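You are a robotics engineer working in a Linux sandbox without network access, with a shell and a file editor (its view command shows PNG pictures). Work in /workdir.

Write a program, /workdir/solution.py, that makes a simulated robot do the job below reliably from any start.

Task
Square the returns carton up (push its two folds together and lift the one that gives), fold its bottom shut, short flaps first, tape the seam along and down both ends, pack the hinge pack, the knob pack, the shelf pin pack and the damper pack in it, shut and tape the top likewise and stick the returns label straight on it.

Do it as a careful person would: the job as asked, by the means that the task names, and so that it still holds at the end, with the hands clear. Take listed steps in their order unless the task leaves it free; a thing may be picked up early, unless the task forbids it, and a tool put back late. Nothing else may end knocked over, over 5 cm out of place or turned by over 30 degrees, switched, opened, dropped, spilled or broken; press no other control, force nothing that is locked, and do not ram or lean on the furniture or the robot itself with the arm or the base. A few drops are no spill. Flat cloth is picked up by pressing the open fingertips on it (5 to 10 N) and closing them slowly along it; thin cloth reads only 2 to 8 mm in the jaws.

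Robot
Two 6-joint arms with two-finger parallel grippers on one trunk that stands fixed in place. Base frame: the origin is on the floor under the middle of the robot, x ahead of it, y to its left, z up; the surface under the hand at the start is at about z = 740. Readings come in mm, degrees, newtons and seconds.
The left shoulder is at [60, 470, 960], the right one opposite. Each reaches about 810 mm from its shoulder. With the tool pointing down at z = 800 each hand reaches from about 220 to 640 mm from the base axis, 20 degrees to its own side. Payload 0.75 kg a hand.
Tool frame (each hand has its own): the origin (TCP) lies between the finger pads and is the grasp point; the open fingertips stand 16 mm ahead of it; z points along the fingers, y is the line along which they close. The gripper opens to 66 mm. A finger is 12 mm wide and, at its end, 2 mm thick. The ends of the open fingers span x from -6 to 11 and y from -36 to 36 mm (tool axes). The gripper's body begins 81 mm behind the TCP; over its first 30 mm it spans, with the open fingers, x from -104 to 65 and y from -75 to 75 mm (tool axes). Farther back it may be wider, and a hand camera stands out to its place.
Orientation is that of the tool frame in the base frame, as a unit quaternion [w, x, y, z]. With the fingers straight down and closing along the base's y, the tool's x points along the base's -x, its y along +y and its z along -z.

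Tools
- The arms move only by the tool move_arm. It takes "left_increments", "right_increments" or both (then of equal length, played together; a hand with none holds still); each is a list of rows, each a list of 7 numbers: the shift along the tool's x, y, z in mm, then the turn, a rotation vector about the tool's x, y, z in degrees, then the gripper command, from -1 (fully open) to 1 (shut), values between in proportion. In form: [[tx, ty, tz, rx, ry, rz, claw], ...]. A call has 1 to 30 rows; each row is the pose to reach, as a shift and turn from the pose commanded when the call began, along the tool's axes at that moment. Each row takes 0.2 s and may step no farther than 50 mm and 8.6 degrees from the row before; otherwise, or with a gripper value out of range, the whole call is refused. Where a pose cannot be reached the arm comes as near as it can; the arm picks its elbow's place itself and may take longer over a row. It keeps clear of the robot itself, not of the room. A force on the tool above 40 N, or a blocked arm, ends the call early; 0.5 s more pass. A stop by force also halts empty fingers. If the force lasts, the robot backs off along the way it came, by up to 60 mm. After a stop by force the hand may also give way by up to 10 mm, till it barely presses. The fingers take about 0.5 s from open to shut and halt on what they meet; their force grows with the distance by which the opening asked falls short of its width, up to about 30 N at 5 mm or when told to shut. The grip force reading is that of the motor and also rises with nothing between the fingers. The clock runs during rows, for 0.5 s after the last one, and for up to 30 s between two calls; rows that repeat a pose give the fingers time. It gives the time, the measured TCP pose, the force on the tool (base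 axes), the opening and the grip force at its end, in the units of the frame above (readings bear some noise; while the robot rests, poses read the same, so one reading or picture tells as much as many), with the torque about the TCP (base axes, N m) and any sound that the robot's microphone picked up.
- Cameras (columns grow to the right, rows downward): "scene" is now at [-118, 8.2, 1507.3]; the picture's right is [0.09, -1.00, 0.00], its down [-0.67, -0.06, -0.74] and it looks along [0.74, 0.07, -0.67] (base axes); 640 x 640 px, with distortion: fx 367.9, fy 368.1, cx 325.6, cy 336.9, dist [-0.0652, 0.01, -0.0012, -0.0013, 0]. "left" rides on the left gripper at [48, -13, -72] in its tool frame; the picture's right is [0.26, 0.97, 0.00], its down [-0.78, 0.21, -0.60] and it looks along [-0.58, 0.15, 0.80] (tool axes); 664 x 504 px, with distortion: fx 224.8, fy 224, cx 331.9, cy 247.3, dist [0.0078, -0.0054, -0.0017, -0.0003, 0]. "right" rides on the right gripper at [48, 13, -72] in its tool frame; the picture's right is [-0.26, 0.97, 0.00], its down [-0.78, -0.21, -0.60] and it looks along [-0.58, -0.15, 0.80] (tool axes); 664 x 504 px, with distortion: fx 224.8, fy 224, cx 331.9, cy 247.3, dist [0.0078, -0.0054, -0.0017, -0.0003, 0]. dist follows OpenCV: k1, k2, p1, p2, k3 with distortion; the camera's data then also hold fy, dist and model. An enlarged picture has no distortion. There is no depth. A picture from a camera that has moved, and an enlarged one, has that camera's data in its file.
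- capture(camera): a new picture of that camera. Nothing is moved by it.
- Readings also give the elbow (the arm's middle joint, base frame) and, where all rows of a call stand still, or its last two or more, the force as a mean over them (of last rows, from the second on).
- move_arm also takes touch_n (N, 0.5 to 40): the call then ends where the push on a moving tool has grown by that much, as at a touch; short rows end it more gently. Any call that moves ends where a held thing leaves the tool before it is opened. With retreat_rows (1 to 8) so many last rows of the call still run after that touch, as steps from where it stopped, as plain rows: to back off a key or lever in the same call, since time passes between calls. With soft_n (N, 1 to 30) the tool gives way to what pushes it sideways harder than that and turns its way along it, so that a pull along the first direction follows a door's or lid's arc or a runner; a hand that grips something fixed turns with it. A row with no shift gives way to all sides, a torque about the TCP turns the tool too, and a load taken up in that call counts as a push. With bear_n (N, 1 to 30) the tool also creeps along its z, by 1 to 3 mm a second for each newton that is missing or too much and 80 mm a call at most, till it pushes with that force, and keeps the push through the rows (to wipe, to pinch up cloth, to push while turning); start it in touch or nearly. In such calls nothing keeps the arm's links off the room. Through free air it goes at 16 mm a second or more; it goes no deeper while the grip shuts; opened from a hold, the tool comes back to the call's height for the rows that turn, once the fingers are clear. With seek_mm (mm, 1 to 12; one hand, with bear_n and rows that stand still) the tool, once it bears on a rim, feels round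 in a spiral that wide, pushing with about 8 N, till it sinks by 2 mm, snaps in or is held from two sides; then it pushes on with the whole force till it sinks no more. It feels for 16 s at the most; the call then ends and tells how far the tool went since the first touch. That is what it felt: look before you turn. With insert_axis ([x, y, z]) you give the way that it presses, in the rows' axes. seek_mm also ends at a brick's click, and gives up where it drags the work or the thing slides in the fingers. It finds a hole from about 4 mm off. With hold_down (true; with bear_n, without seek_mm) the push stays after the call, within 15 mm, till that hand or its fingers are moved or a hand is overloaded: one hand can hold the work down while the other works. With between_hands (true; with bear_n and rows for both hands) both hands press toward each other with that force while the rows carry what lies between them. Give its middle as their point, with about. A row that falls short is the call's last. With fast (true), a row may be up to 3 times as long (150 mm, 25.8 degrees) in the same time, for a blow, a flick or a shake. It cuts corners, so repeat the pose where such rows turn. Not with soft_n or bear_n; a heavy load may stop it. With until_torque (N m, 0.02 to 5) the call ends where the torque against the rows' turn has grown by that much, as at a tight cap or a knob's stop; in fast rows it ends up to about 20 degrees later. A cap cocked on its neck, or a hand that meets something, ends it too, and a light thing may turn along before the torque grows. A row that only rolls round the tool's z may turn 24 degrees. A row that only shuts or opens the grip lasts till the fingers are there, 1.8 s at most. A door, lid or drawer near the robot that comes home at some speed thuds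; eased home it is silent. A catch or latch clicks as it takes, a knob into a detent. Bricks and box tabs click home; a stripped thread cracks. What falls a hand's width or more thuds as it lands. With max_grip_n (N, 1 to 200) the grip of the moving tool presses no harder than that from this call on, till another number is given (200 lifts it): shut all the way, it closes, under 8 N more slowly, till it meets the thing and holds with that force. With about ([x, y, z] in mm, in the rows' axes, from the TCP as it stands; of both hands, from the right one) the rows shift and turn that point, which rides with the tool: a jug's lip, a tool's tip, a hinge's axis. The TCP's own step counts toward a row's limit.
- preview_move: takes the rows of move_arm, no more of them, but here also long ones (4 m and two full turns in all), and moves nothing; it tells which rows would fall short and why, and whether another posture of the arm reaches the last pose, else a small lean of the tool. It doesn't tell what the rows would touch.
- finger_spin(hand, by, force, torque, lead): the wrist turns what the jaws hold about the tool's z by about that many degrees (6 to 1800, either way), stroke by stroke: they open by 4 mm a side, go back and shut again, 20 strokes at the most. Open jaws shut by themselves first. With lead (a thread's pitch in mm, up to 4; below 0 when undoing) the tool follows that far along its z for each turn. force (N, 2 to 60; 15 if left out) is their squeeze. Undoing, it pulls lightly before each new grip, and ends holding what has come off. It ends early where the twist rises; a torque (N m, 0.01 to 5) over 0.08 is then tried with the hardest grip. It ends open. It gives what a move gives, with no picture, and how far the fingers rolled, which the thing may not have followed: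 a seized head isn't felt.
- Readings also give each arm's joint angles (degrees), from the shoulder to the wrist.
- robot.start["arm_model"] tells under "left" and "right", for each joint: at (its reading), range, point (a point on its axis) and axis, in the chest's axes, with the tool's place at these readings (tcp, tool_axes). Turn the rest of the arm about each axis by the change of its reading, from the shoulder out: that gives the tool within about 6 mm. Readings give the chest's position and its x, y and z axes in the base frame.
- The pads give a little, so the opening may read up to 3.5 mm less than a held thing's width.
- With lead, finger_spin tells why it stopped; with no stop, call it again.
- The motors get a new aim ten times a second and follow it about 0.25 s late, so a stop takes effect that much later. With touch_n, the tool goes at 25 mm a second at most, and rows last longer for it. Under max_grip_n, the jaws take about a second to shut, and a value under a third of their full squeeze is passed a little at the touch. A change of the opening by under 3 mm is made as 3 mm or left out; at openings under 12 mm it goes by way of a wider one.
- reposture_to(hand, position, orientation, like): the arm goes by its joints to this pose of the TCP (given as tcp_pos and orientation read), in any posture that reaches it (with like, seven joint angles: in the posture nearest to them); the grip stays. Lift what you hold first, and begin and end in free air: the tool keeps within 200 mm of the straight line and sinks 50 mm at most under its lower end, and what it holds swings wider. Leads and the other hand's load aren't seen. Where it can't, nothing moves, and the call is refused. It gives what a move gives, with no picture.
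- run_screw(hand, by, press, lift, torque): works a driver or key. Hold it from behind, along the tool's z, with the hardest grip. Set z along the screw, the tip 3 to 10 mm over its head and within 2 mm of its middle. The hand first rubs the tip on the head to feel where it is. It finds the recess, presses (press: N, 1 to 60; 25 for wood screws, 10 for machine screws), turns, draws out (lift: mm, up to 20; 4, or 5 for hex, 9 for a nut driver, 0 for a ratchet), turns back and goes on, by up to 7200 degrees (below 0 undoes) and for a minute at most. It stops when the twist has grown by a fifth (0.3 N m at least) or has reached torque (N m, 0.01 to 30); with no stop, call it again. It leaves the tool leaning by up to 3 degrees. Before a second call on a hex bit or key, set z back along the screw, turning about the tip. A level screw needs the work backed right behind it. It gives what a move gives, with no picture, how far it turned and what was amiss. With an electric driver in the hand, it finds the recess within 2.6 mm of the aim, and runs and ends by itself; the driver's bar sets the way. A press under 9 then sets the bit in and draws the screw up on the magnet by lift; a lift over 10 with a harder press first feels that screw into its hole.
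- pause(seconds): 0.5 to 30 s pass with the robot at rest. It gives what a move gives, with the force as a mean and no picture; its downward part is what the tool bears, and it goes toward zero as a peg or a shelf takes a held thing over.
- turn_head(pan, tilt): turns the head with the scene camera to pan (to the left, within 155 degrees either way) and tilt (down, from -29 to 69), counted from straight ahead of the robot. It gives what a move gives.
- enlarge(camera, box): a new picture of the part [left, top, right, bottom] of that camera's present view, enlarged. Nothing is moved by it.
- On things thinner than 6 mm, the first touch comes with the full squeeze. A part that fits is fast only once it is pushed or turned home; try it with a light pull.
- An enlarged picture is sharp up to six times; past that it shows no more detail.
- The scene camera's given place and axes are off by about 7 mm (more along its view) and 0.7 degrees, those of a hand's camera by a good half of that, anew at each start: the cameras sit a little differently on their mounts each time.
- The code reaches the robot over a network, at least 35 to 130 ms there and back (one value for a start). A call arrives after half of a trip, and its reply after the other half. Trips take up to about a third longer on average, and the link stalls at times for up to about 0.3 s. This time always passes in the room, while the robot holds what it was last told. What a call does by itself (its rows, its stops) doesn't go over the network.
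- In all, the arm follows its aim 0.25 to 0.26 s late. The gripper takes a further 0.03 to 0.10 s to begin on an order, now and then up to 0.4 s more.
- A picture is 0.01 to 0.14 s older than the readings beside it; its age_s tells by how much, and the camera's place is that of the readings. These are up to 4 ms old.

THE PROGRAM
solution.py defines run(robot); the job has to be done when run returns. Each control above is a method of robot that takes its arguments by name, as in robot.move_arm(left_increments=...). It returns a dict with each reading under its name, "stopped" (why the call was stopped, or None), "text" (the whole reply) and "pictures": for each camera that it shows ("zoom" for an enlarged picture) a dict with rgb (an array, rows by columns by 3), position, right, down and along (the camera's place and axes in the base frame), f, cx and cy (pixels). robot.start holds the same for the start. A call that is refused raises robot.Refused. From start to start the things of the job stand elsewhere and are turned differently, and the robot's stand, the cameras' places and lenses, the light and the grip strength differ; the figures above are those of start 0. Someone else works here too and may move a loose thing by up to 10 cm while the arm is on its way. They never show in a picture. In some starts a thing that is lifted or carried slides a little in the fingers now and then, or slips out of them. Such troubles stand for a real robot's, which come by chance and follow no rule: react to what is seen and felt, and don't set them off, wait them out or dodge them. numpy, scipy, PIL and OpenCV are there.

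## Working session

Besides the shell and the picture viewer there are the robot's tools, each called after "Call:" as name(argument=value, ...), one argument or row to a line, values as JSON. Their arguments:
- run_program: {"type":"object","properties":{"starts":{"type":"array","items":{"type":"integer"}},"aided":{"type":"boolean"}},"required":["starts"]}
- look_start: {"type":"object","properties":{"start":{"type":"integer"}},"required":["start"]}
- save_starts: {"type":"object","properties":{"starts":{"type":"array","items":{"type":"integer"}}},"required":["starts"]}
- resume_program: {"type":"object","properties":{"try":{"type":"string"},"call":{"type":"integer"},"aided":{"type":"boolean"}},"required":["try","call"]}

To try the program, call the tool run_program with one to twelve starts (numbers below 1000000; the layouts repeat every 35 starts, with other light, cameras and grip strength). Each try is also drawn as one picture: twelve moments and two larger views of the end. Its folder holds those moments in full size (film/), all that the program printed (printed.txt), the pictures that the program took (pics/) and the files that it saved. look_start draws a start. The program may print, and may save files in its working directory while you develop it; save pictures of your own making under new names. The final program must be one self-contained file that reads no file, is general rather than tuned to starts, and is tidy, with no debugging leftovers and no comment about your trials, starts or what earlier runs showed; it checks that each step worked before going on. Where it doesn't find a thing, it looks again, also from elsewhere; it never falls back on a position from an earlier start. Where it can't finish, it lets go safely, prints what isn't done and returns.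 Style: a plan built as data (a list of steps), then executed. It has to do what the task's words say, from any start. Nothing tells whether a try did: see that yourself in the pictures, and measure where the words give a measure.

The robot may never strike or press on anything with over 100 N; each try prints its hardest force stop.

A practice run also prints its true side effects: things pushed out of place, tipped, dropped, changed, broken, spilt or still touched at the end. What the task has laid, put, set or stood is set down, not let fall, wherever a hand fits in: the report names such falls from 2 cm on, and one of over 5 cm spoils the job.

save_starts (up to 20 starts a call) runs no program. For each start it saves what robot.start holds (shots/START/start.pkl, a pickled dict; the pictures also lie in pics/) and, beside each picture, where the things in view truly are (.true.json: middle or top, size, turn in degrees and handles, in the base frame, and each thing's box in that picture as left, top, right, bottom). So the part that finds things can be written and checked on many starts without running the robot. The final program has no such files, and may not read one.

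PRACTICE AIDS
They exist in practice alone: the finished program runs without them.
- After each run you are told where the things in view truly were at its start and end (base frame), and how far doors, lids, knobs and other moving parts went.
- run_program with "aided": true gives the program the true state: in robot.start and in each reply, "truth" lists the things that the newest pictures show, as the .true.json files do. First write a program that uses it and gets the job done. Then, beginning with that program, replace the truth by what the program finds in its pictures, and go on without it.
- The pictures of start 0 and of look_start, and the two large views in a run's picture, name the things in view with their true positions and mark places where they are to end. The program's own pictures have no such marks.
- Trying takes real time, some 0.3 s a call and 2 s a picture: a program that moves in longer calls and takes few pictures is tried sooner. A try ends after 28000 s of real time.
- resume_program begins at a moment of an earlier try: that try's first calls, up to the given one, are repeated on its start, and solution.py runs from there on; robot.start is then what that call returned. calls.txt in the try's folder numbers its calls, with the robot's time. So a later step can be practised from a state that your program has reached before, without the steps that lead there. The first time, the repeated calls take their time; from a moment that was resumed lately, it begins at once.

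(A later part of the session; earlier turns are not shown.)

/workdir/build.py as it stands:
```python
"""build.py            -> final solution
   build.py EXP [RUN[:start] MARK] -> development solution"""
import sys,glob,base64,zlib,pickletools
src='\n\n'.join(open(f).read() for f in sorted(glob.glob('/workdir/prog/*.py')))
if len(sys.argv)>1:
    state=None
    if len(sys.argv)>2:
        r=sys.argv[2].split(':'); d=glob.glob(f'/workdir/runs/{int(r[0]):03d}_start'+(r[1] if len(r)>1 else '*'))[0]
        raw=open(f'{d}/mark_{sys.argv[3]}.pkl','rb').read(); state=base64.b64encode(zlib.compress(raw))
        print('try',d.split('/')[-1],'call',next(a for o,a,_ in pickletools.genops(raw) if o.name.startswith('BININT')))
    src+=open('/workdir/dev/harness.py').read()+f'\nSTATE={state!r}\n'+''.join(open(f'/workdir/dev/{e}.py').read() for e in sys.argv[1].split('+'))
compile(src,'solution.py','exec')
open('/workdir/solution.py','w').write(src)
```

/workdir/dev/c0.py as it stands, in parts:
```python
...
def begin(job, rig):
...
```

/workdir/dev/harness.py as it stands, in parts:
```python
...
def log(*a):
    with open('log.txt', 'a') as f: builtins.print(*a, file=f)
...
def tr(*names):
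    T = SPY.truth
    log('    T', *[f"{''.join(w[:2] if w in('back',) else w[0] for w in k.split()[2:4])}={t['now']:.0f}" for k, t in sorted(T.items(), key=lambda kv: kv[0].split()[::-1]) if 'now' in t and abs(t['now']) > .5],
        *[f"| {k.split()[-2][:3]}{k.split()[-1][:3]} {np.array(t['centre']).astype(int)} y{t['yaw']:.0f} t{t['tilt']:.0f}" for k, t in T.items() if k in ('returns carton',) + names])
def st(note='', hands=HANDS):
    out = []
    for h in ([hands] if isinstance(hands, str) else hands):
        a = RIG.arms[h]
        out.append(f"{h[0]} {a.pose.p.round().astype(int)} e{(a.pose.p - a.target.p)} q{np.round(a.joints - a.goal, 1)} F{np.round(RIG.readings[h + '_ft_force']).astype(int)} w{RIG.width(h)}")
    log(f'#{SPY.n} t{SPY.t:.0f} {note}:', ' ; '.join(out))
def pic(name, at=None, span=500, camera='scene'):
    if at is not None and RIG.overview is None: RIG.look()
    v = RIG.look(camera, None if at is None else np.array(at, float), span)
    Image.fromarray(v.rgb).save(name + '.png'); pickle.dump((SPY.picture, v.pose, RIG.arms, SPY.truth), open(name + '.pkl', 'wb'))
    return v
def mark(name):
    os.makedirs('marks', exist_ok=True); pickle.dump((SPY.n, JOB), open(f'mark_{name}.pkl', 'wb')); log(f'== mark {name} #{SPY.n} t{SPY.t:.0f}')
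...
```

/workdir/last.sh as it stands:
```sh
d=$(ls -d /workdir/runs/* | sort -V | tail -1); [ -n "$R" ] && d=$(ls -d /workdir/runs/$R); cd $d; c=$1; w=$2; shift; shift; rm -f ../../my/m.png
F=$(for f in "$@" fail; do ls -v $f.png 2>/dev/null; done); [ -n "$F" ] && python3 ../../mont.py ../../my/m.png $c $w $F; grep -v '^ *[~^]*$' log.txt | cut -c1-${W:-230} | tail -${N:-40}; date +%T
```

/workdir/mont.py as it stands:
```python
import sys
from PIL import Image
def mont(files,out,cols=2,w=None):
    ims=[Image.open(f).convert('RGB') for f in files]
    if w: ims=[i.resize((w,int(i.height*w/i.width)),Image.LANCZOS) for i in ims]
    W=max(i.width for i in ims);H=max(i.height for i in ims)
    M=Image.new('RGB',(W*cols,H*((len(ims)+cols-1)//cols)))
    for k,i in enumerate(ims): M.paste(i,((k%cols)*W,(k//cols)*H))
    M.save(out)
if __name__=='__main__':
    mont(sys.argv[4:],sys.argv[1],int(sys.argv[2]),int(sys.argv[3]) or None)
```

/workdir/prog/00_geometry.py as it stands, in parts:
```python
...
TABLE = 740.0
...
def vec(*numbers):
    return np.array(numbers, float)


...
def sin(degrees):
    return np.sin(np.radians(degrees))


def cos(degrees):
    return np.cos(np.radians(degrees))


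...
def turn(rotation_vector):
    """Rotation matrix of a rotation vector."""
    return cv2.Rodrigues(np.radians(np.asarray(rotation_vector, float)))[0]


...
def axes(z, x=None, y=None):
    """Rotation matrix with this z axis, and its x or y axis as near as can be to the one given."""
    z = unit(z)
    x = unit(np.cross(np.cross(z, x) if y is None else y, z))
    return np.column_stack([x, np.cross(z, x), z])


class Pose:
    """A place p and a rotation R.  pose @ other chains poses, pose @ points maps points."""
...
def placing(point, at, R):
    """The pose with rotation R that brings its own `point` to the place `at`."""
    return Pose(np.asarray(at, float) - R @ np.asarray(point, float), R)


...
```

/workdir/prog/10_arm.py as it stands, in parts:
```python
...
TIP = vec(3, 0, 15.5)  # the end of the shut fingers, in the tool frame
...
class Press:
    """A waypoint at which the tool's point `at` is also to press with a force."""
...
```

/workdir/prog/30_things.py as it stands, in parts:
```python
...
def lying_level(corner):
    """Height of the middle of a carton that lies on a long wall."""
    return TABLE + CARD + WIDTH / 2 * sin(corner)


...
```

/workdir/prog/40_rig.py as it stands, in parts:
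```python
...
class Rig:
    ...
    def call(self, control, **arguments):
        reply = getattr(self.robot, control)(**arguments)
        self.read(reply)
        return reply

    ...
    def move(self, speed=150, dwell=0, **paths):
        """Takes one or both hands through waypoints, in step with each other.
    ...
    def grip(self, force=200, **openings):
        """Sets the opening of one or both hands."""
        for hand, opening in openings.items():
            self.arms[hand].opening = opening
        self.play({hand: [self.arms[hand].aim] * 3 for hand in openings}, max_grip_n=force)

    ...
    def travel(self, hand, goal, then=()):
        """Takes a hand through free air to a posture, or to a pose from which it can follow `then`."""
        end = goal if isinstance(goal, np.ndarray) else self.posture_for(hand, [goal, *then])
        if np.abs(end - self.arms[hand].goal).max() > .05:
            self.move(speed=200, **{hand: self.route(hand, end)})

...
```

View /workdir/my/m.png

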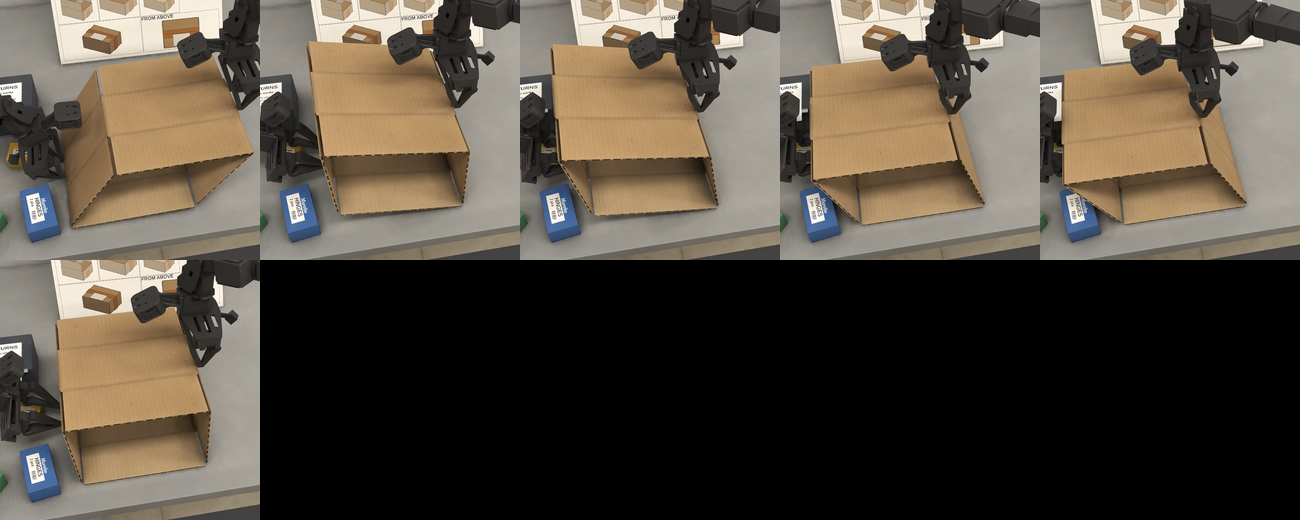

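```bash
cd /workdir && cat > dev/s3.py <<'E'
def experiment(job, rig):
    begin(job, rig)
    now = lambda: 180 - SPY.truth['returns carton back wall']['now']
    def push(a): return min(16, max(3.5, 300 * (240 + 170 * cos(a)) / (240 * 170 * sin(a))))
    rig.grip(right=50, left=40); a0 = 2
    for k, top in enumerate((50, 90, 115, 135)):
        c = SPY.truth['returns carton']; e = turn(c['yaw'] * Z) @ X
        o = vec(*c['centre'][:2], TABLE) - 120 * e; mid = o + 140 * e + 100 * Z
        RR = axes(-Z, x=e); RL = lambda lean: axes(e * sin(lean) - Z * cos(lean), x=-e)
        tilt = lambda a: max(a - 65, 0)
        def fork(a): b = a - tilt(a); return placing(TIP, o + e * (240 * cos(tilt(a)) + 7 + 170 * cos(b)) + Z * (170 * sin(b) - 4), RR)
        stop = lambda a: placing(TIP, o - 4 * e + (1.2 + 240 * sin(tilt(a))) * Z, RL(23 + tilt(a) * .3))
        rig.travel('left', stop(a0) - 10 * e + 40 * Z); rig.travel('right', fork(a0) + 18 * e + 40 * Z)
        rig.move(speed=80, left=[stop(a0) - 10 * e, stop(a0)], right=[fork(a0) + 18 * e, fork(a0)])
        for A, speed, dwell in (([a0], 50, 2), ([4, 7, 12], 15, 0), (np.linspace(max(a0, 12), top, 14)[1:], 60, 0)):
            if A[-1] >= a0: rig.move(speed=speed, dwell=dwell, left=[Press(stop(a), .8 * push(a) * e) for a in A], right=[Press(fork(a), -push(a) * e) for a in A])
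        st(top); tr(); pic(f'b{k}', mid, 550)
        for a in np.arange(top - 12, top * .3, -12):
            rig.move(speed=60, dwell=1, left=stop(a), right=fork(a)); log('   back', a, now(), np.array(rig.readings['left_ft_force']), np.array(rig.readings['right_ft_force']))
            if now() > a + 8: break
        rig.move(left=rig.left.target - 10 * e, right=rig.right.target + 40 * e); tr(); rig.call('pause', seconds=15); tr(); a0 = now(); pic(f'c{k}', mid, 550); mark(f'k{k}')
        if a0 > 66: break
E
python3 build.py c0+s3
```

```text
(no output)
```

Call:
run_program(
  starts=[0],
  aided=true,
)

```text
start 0: the program ran to its end; ended at 175 s after 64 calls; force stops 0; side effects: returns carton left is still touched; picture: runs/020_start0/film.png
truly, at the start (base frame, mm): returns carton middle [450.0, -65.0, 742.0], turned -90.0 degrees; hinge pack middle [348.0, 120.0, 759.0], turned -171.0 degrees; returns carton inside top [405.0, -65.0, 828.0], turned -90.0 degrees; knob pack middle [331.0, 227.0, 758.0], turned 142.0 degrees; shelf pin pack middle [495.0, 147.0, 755.0], turned -100.0 degrees; damper pack middle [528.0, 309.0, 756.0], turned 36.0 degrees; returns label middle [595.0, 180.0, 815.0], turned -90.0 degrees; returns carton front bottom flap middle [356.0, -65.0, 742.0], turned to 0.0 degrees (shut 90.0, open 0.0); returns carton left bottom flap middle [360.0, -30.0, 749.0], turned to 0.0 degrees (shut 90.0, open 0.0); returns carton back bottom flap middle [356.0, -235.0, 752.0], turned to 0.0 degrees (shut 90.0, open 0.0); label feeder middle [621.0, 180.0, 777.0], turned -90.0 degrees; returns carton left wall middle [450.0, -30.0, 749.0], turned to 2.0 degrees (shut 90.0, open 0.0); returns carton back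 wall middle [450.0, -235.0, 752.0], turned to 178.0 degrees (shut 90.0, open 0.0); returns carton left top flap middle [540.0, -30.0, 749.0], turned to 0.0 degrees (shut 90.0, open 0.0); returns carton front top flap middle [544.0, -65.0, 742.0], turned to 0.0 degrees (shut 90.0, open 0.0); returns carton back top flap middle [544.0, -235.0, 752.0], turned to 0.0 degrees (shut 90.0, open 0.0)
truly, at the end (base frame, mm): returns carton middle [453.0, -53.0, 742.0], turned -89.0 degrees; hinge pack middle [348.0, 120.0, 759.0], turned -171.0 degrees; returns carton inside top [408.0, -53.0, 828.0], turned -89.0 degrees; knob pack middle [331.0, 227.0, 758.0], turned 142.0 degrees; shelf pin pack middle [495.0, 147.0, 755.0], turned -100.0 degrees; damper pack middle [528.0, 309.0, 756.0], turned 36.0 degrees; returns label middle [595.0, 180.0, 815.0], turned -90.0 degrees; returns carton left wall middle [452.0, -12.0, 773.0], turned to 18.6 degrees (shut 90.0, open 0.0); returns carton left bottom flap middle [362.0, -14.0, 773.0], turned to 0.0 degrees (shut 90.0, open 0.0); returns carton left top flap middle [542.0, -11.0, 773.0], turned to 0.0 degrees (shut 90.0, open 0.0); returns carton right wall middle [457.0, -254.0, 769.0], turned to 18.6 degrees (shut 90.0, open 0.0); returns carton back wall middle [456.0, -214.0, 800.0], turned to 161.4 degrees (shut 90.0, open 0.0); returns carton front bottom flap middle [359.0, -54.0, 742.0], turned to 0.2 degrees (shut 90.0, open 0.0); returns carton front top flap middle [547.0, -51.0, 742.0], turned to 0.0 degrees (shut 90.0, open 0.0); returns carton right bottom flap middle [367.0, -255.0, 769.0], turned to 0.2 degrees (shut 90.0, open 0.0); returns carton right top flap middle [547.0, -252.0, 769.0], turned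 to -0.0 degrees (shut 90.0, open 0.0)
truly, parts that move: returns carton front bottom flap turns from 90 (shut) to 0 (open) degrees: 0 at the start, 0 to 0.4 on the way, 0.2 at the end; returns carton left bottom flap turns from 90 (shut) to 0 (open) degrees: 0 at the start, 0 to 0 on the way, 0 at the end; returns carton back bottom flap turns from 90 (shut) to 0 (open) degrees: 0 at the start, 0 to 0.2 on the way, 0.2 at the end; returns carton left wall turns from 90 (shut) to 0 (open) degrees: 2 at the start, 2 to 135 on the way, 18.6 at the end; returns carton back wall turns from 90 (shut) to 0 (open) degrees: 178 at the start, 45 to 178 on the way, 161.4 at the end; returns carton left top flap turns from 90 (shut) to 0 (open) degrees: 0 at the start, 0 to 0 on the way, 0 at the end; returns carton front top flap turns from 90 (shut) to 0 (open) degrees: 0 at the start, 0 to 0.1 on the way, 0 at the end; returns carton back top flap turns from 90 (shut) to 0 (open) degrees: 0 at the start, 0 to 0.2 on the way, 0.2 at the end
```

```bash
cd /workdir && N=60 ./last.sh 4 260 'b[0-8]' 'c[0-8]' | tail -n +3 | sed 's/ q\[[^]]*\]//g'
```

```text
#12 t27 50: l [456  66 758] e[6.  3.3 1. ] F[ 2  6 11] w40.5 ; r [ 450 -298  883] e[-0.1  0.7  1.4] F[ 0 -4 -1] w50.0
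    T baw=129 lw=51 | retcar [451 -64 743] y-90 t0
   back 38.0 37.30000000000001 [1.  1.4 5.3] [1.3 1.1 2.5]
   back 26.0 11.900000000000006 [0.4 0.  2.7] [1.4 0.3 2.3]
    T baw=168 lw=12 rw=12 | retcar [450 -68 742] y-89 t0
    T baw=168 lw=12 rw=12 | retcar [450 -68 742] y-89 t0
== mark k0 #18 t48
#24 t64 90: l [445  59 855] e[-2.9 -2.  -2.2] F[ 7 -3 -4] w40.1 ; r [ 454 -241  909] e[ 1.5 -0.1  3. ] F[-5 -7  4] w50.0
    T baw=87 lw=93 | retcar [447 -61 792] y-87 t25
   back 78.0 77.3 [-4.6  5.5  1.3] [ 6.6  3.5 -1.5]
   back 66.0 64.8 [-5.3  5.9  1.1] [ 7.   2.4 -0.9]
   back 54.0 53.900000000000006 [-7.2  7.6  6.7] [ 7.5  3.2 -0.2]
   back 42.0 41.599999999999994 [-7.3  7.6  5.6] [-0.8  0.3  2.6]
   back 30.0 29.900000000000006 [-4.8  5.1  4.1] [ 0.6 -0.4  2.9]
    T baw=152 lw=28 rw=28 | retcar [450 -68 742] y-89 t0
    T baw=152 lw=28 rw=28 | retcar [450 -68 742] y-89 t0
== mark k1 #33 t91
#38 t103 115: l [444  63 928] e[ -3.5  -0.3 -10.9] F[ 4 -1 -7] w40.1 ; r [ 453 -173  912] e[0.9 5.1 6.5] F[-7 -8  7] w50.0
    T baw=60 lw=120 | retcar [445 -32 829] y-86 t47
   back 103.0 103.0 [-0.2  1.3  2. ] [ 7.9  3.8 -0.7]
   back 91.0 91.1 [-3.5  4.1  1.1] [ 6.8  2.7 -0.4]
   back 79.0 78.9 [-4.4  5.2  1.9] [ 7.6  3.5 -0.8]
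   back 67.0 65.5 [-4.3  6.4  2.2] [7.  2.2 0.7]
   back 55.0 55.400000000000006 [-5.   7.7  6.8] [ 6.1  2.7 -0.4]
   back 43.0 49.80000000000001 [-4.9  7.2  7.2] [0.  0.8 2.4]
    T baw=130 lw=50 rw=50 | retcar [450 -68 742] y-89 t0
    T baw=130 lw=50 rw=50 | retcar [450 -68 742] y-89 t0
== mark k2 #48 t132
#53 t144 135: l [457  78 974] e[ 9.6 13.  -5.7] F[ 6  4 -2] w40.1 ; r [ 462 -119  914] e[ 11.1 -12.6   8.5] F[ -9 -17  10] w50.0
    T baw=45 lw=135 | retcar [459 -24 825] y-90 t44
   back 123.0 125.6 [-4.2  5.3  0.5] [7.6 4.1 1.1]
   back 111.0 108.4 [-1.1  3.1  2.7] [7.2 4.  0.7]
   back 99.0 79.8 [-1.3  1.8  1.3] [ 7.4  4.7 -0.7]
   back 87.0 76.1 [-5.5  4.1  1.2] [ 6.6  4.2 -0.8]
   back 75.0 62.099999999999994 [-5.4  4.4  2.2] [ 6.   3.8 -0.8]
   back 63.0 12.599999999999994 [-4.9  6.  11.5] [ 6.2  4.2 -1. ]
   back 51.0 11.800000000000011 [-4.9  5.6 10.6] [ 6.8  2.5 -1.2]
    T baw=163 lw=17 rw=17 | retcar [453 -53 742] y-89 t0
    T baw=161 lw=19 rw=19 | retcar [453 -53 742] y-89 t0
== mark k3 #64 t175
01:36:11
```

View /workdir/my/m.png

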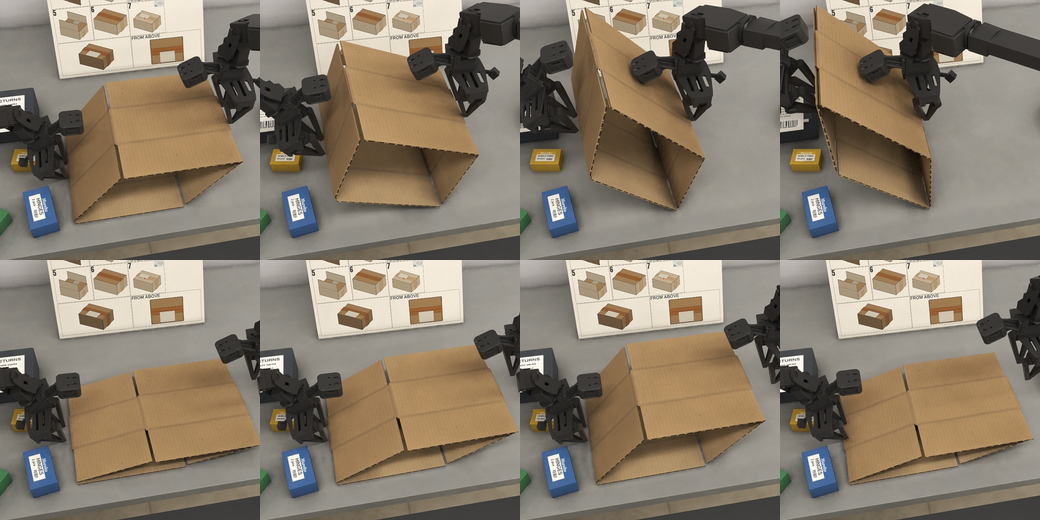

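```bash
cd /workdir && cat > dev/s3.py <<'E'
def experiment(job, rig):
    pic('s')
    now = lambda: 180 - SPY.truth['returns carton back wall']['now']
    def push(a): return min(16, max(2.5, 250 * (240 + 170 * cos(a)) / (240 * 170 * sin(a))))
    a0 = now()
    for k, (top, wait) in enumerate(((115, 0), (115, 2), (128, 0), (128, 2))):
        c = SPY.truth['returns carton']; e = turn(c['yaw'] * Z) @ X
        o = vec(*c['centre'][:2], TABLE) - 120 * e; mid = o + 140 * e + 100 * Z
        RR = axes(-Z, x=e); RL = lambda lean: axes(e * sin(lean) - Z * cos(lean), x=-e)
        tilt = lambda a: max(a - 65, 0) * .7
        def fork(a): b = a - tilt(a); return placing(TIP, o + e * (240 * cos(tilt(a)) + 7 + 170 * cos(b)) + Z * (170 * sin(b) - 3), RR)
        stop = lambda a: placing(TIP, o - 4 * e + (1.2 + 240 * sin(tilt(a))) * Z, RL(23 + tilt(a) * .8))
        rig.travel('left', stop(a0) - 10 * e + 40 * Z); rig.travel('right', fork(a0) + 18 * e + 40 * Z)
        rig.move(speed=80, left=[stop(a0) - 10 * e, stop(a0)], right=[fork(a0) + 18 * e, fork(a0)])
        for A, speed, dwell in (([a0], 50, 2), (np.linspace(max(a0, 12), top, 14)[1:], 60, 0)):
            rig.move(speed=speed, dwell=dwell, left=[Press(stop(a), .8 * push(a) * e) for a in A], right=[Press(fork(a), -push(a) * e) for a in A])
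        st(top); tr(); pic(f'b{k}', mid, 550)
        for _ in range(wait): rig.call('pause', seconds=30); tr()
        A = np.linspace(top, 65, 8)[1:]
        rig.move(speed=60, dwell=1, left=[stop(a) for a in A], right=[fork(a) for a in A]); tr()
        rig.move(speed=40, right=[fork(60) + 10 * e, fork(40) + 20 * e]); rig.move(left=rig.left.target - 15 * e); tr(); a0 = now(); pic(f'c{k}', mid, 550); mark(f'k{k}')
        if a0 > 66: break
E
python3 build.py c0+s3 20 k2
```

```text
try 020_start0 call 48
```

Call:
resume_program(
  try="020_start0",
  call=48,
  aided=true,
)

```text
start 0: the program ran to its end; ended at 332 s after 45 calls; force stops 0; side effects: none; picture: runs/021_start0/film.png
truly, at the start (base frame, mm): returns carton middle [450.0, -65.0, 742.0], turned -90.0 degrees; hinge pack middle [348.0, 120.0, 759.0], turned -171.0 degrees; returns carton inside top [405.0, -65.0, 828.0], turned -90.0 degrees; knob pack middle [331.0, 227.0, 758.0], turned 142.0 degrees; shelf pin pack middle [495.0, 147.0, 755.0], turned -100.0 degrees; damper pack middle [528.0, 309.0, 756.0], turned 36.0 degrees; returns label middle [595.0, 180.0, 815.0], turned -90.0 degrees; returns carton front bottom flap middle [356.0, -65.0, 742.0], turned to 0.0 degrees (shut 90.0, open 0.0); returns carton left bottom flap middle [360.0, -30.0, 749.0], turned to 0.0 degrees (shut 90.0, open 0.0); returns carton back bottom flap middle [356.0, -235.0, 752.0], turned to 0.0 degrees (shut 90.0, open 0.0); label feeder middle [621.0, 180.0, 777.0], turned -90.0 degrees; returns carton left wall middle [450.0, -30.0, 749.0], turned to 2.0 degrees (shut 90.0, open 0.0); returns carton back wall middle [450.0, -235.0, 752.0], turned to 178.0 degrees (shut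 90.0, open 0.0); returns carton left top flap middle [540.0, -30.0, 749.0], turned to 0.0 degrees (shut 90.0, open 0.0); returns carton front top flap middle [544.0, -65.0, 742.0], turned to 0.0 degrees (shut 90.0, open 0.0); returns carton back top flap middle [544.0, -235.0, 752.0], turned to 0.0 degrees (shut 90.0, open 0.0)
truly, at the end (base frame, mm): returns carton middle [468.0, -112.0, 742.0], turned -90.0 degrees; hinge pack middle [348.0, 120.0, 759.0], turned -171.0 degrees; knob pack middle [331.0, 227.0, 758.0], turned 142.0 degrees; shelf pin pack middle [495.0, 147.0, 755.0], turned -100.0 degrees; damper pack middle [528.0, 309.0, 756.0], turned 36.0 degrees; returns label middle [595.0, 180.0, 815.0], turned -90.0 degrees; returns carton left wall middle [467.0, -44.0, 811.0], turned to 50.8 degrees (shut 90.0, open 0.0); returns carton right wall middle [468.0, -287.0, 808.0], turned to 50.8 degrees (shut 90.0, open 0.0); returns carton left bottom flap middle [377.0, -44.0, 811.0], turned to 0.0 degrees (shut 90.0, open 0.0); returns carton right bottom flap middle [379.0, -287.0, 808.0], turned to 0.2 degrees (shut 90.0, open 0.0); returns carton left top flap middle [557.0, -43.0, 811.0], turned to 0.0 degrees (shut 90.0, open 0.0); returns carton right top flap middle [558.0, -286.0, 808.0], turned to 0.0 degrees (shut 90.0, open 0.0); returns carton back wall middle [468.0, -219.0, 877.0], turned to 129.2 degrees (shut 90.0, open 0.0); red tape gun middle [474.0, -526.0, 769.0], turned 10.0 degrees; returns carton front bottom flap middle [374.0, -112.0, 742.0], turned to 0.2 degrees (shut 90.0, open 0.0); returns carton front top flap middle [561.0, -111.0, 742.0], turned to 0.5 degrees (shut 90.0, open 0.0)
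truly, parts that move: returns carton front bottom flap turns from 90 (shut) to 0 (open) degrees: 0 at the start, 0 to 0.4 on the way, 0.2 at the end; returns carton left bottom flap turns from 90 (shut) to 0 (open) degrees: 0 at the start, 0 to 0 on the way, 0 at the end; returns carton back bottom flap turns from 90 (shut) to 0 (open) degrees: 0 at the start, 0 to 0.6 on the way, 0.6 at the end; returns carton left wall turns from 90 (shut) to 0 (open) degrees: 2 at the start, 2 to 134.3 on the way, 50.8 at the end; returns carton back wall turns from 90 (shut) to 0 (open) degrees: 178 at the start, 45.7 to 178 on the way, 129.2 at the end; returns carton left top flap turns from 90 (shut) to 0 (open) degrees: 0 at the start, 0 to 0 on the way, 0 at the end; returns carton front top flap turns from 90 (shut) to 0 (open) degrees: 0 at the start, 0 to 0.8 on the way, 0.5 at the end; returns carton back top flap turns from 90 (shut) to 0 (open) degrees: 0 at the start, 0 to 0.6 on the way, 0.6 at the end
```

```bash
cd /workdir && N=60 ./last.sh 4 260 'b[0-8]' 'c[0-8]' | sed 's/ q\[[^]]*\]//g'
```

```text
#54 t142 115: l [450  71 887] e[ 2.1  4.5 -3.9] F[ 4  1 -5] w40.1 ; r [ 454 -183  920] e[ 2.2 -4.5  0.3] F[-6 -8 -1] w50.0
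    T baw=72 lw=108 | retcar [455 -99 748] y-89 t3
    T baw=104 lw=76 rw=76 | retcar [454 -97 742] y-89 t0
    T baw=129 lw=51 rw=51 | retcar [455 -84 742] y-89 t0
== mark k0 #59 t151
#64 t161 115: l [456  57 886] e[ 3.5  6.4 -4.6] F[ 6  0 -4] w40.1 ; r [ 461 -201  920] e[ 3.7 -6.7 -0.3] F[-6 -9  0] w50.0
    T baw=75 lw=105 rw=105 | retcar [ 460 -114  749] y-89 t1
    T baw=72 lw=108 rw=108 | retcar [ 454 -115  753] y-91 t4
    T baw=72 lw=108 rw=108 | retcar [ 454 -115  753] y-91 t4
    T baw=104 lw=76 rw=76 | retcar [ 457 -114  742] y-88 t0
    T baw=135 lw=45 rw=45 | retcar [ 458 -102  742] y-89 t0
== mark k1 #71 t231
#76 t242 128: l [456  35 917] e[ 0.6  1.5 -1.8] F[ 6 -1 -3] w40.1 ; r [ 459 -176  920] e[-0.6  0.6 -1.7] F[-7 -7 -2] w50.0
    T ft=1 baw=47 lw=133 | retcar [ 459 -120  789] y-89 t23
    T baw=115 lw=65 rw=65 | retcar [ 461 -104  742] y-89 t0
    T ft=1 baw=129 lw=51 rw=51 | retcar [ 461 -103  742] y-89 t0
== mark k2 #81 t251
#86 t262 128: l [456  31 916] e[-2.6 -1.3 -2.7] F[ 8 -2 -3] w40.1 ; r [ 461 -177  920] e[-1.4  0.4 -1.1] F[-6 -7 -1] w50.0
    T bab=1 bat=1 baw=46 lw=134 rw=134 | retcar [ 462 -121  791] y-89 t24
    T bab=1 bat=1 baw=46 lw=134 rw=134 | retcar [ 462 -121  791] y-89 t24
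    T bab=1 bat=1 baw=46 lw=134 rw=134 | retcar [ 462 -121  791] y-89 t25
    T bab=1 bat=1 baw=95 lw=85 rw=85 | retcar [ 465 -156  742] y-89 t0
    T baw=129 lw=51 rw=51 | retcar [ 468 -112  742] y-90 t0
== mark k3 #93 t332
01:46:25
```

```bash
cd /workdir && cat > dev/f1.py <<'E'
def experiment(job, rig):
    pic('s')
    c = SPY.truth['returns carton']; e = turn(c['yaw'] * Z) @ X; f = np.cross(Z, e)
    C = Pose(vec(*c['centre'][:2], lying_level(90)), axes(-f, x=e))
    def hand(C, s, gap=0): return C @ placing(TIP, (s * (123.6 + gap), 26, 10), axes(-s * X, x=Z))
    rig.grip(right=0)
    rig.move(left=rig.left.target - 20 * e + 60 * Z); rig.grip(left=66); rig.move(left=hand(C, -1, 20)); tr()
    rig.move(right=[placing(TIP, C @ vec(126, 68, 10), axes(-e - Z, x=-f)), hand(C, 1)]); rig.grip(right=66); tr(); pic('b0', C.p, 550)
    def carry(Cs, F=9, **k): rig.move(left=[Press(hand(c, -1), F * c.R[:, 0]) for c in Cs], right=[Press(hand(c, 1), -F * c.R[:, 0]) for c in Cs], **k)
    rig.move(speed=50, left=hand(C, -1)); carry([C], dwell=2); st('clamp'); tr(); mark('clamp')
    Cs = [Pose(vec(*(C.p[:2] + vec(-55, 10) * a / 90), TABLE + 88.6 * cos(a) + 137 * sin(a) + 12), turn(-a * e) @ C.R) for a in range(0, 91, 10)]
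    carry(Cs[:5], speed=100); st('half'); tr(); pic('b1', C.p, 550)
    carry(Cs[5:], speed=100); U = Cs[-1] - 11 * Z; carry([U], speed=40); st('down'); tr(); pic('b2', C.p, 550); job.U = U; mark('held')
    rig.move(speed=40, left=[hand(U, -1), hand(U, -1, 50)], right=[hand(U, 1), hand(U, 1, 50)]); tr(); pic('b3', C.p, 550); mark('free')
E
python3 build.py c0+f1 19 square; python3 dry.py | sort -u -k3 | tail
```

```text
try 019_start0 call 29
```

```bash
cd /workdir && ls && ls prog dev && wc -l prog/* dev/* && cat dev/f1.py && cat dev/c0.py
```

```text
a1.py
a2.py
a3.py
a4.py
a5.py
a6.py
a7.py
a8.py
build.py
dev
dry.py
lab.py
last.sh
mk.py
mont.py
my
pick_views.py
pics
prog
runs
shots
solution.py
src
start0
tools.py
dev:
c0.py
f1.py
g1.py
g2.py
g3.py
harness.py
s1.py
s2.py
s3.py

prog:
00_geometry.py
10_arm.py
20_vision.py
30_things.py
40_rig.py
50_job.py
  136 prog/00_geometry.py
  157 prog/10_arm.py
  185 prog/20_vision.py
   67 prog/30_things.py
  212 prog/40_rig.py
   12 prog/50_job.py
   18 dev/c0.py
   14 dev/f1.py
   14 dev/g1.py
   18 dev/g2.py
    9 dev/g3.py
   90 dev/harness.py
   27 dev/s1.py
   17 dev/s2.py
   22 dev/s3.py
  998 total
def experiment(job, rig):
    pic('s')
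    c = SPY.truth['returns carton']; e = turn(c['yaw'] * Z) @ X; f = np.cross(Z, e)
    C = Pose(vec(*c['centre'][:2], lying_level(90)), axes(-f, x=e))
    def hand(C, s, gap=0): return C @ placing(TIP, (s * (123.6 + gap), 26, 10), axes(-s * X, x=Z))
    rig.grip(right=0)
    rig.move(left=rig.left.target - 20 * e + 60 * Z); rig.grip(left=66); rig.move(left=hand(C, -1, 20)); tr()
    rig.move(right=[placing(TIP, C @ vec(126, 68, 10), axes(-e - Z, x=-f)), hand(C, 1)]); rig.grip(right=66); tr(); pic('b0', C.p, 550)
    def carry(Cs, F=9, **k): rig.move(left=[Press(hand(c, -1), F * c.R[:, 0]) for c in Cs], right=[Press(hand(c, 1), -F * c.R[:, 0]) for c in Cs], **k)
    rig.move(speed=50, left=hand(C, -1)); carry([C], dwell=2); st('clamp'); tr(); mark('clamp')
    Cs = [Pose(vec(*(C.p[:2] + vec(-55, 10) * a / 90), TABLE + 88.6 * cos(a) + 137 * sin(a) + 12), turn(-a * e) @ C.R) for a in range(0, 91, 10)]
    carry(Cs[:5], speed=100); st('half'); tr(); pic('b1', C.p, 550)
    carry(Cs[5:], speed=100); U = Cs[-1] - 11 * Z; carry([U], speed=40); st('down'); tr(); pic('b2', C.p, 550); job.U = U; mark('held')
    rig.move(speed=40, left=[hand(U, -1), hand(U, -1, 50)], right=[hand(U, 1), hand(U, 1, 50)]); tr(); pic('b3', C.p, 550); mark('free')
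DOWN = axes(-Z, y=Y)
def begin(job, rig):
    for h in HANDS:
        rig.arms[h].error = np.array(KNOWN[h]); rig.relax(h)
    st('relaxed')
    rig.move(speed=250, left=REST, right=REST); st('rest')
    rig.call('turn_head', pan=-10, tilt=52); pic('start')
    P = lambda n, a=0: Pose(SPY.truth[n]['centre'], turn((SPY.truth[n]['yaw'] + a) * Z))
    job.note('tape gun', P('red tape gun') @ Pose((142, -51.5, 0))); job.note('label', P('returns label', 90))
    for n in PACKS: job.note(n, P(n))
def gun_hold(lean, x=-182):
    return placing((3, 0, 4), (x, 33.3, -8), np.diag([-1., 1, -1]) @ turn(-lean * Y))
def true_hold(rig, hold):
    g = SPY.truth['red tape gun']; hand = rig.right.pose
    def f(x):
        G = hand @ hold.nudged(x).inverse
        return np.r_[G @ vec(-142, 51.5, 0) - g['centre'], G @ HANDLE_AT - g['handles'][0], 2 * (np.degrees(np.arccos(G.R[2, 2])) - g['tilt']), x / vec(4, 2, 4, 3, 30, 5)]
    x = least_squares(f, np.zeros(6)).x; log('   hold change', x, 'res', f(x)[:7]); return hold.nudged(x)
```

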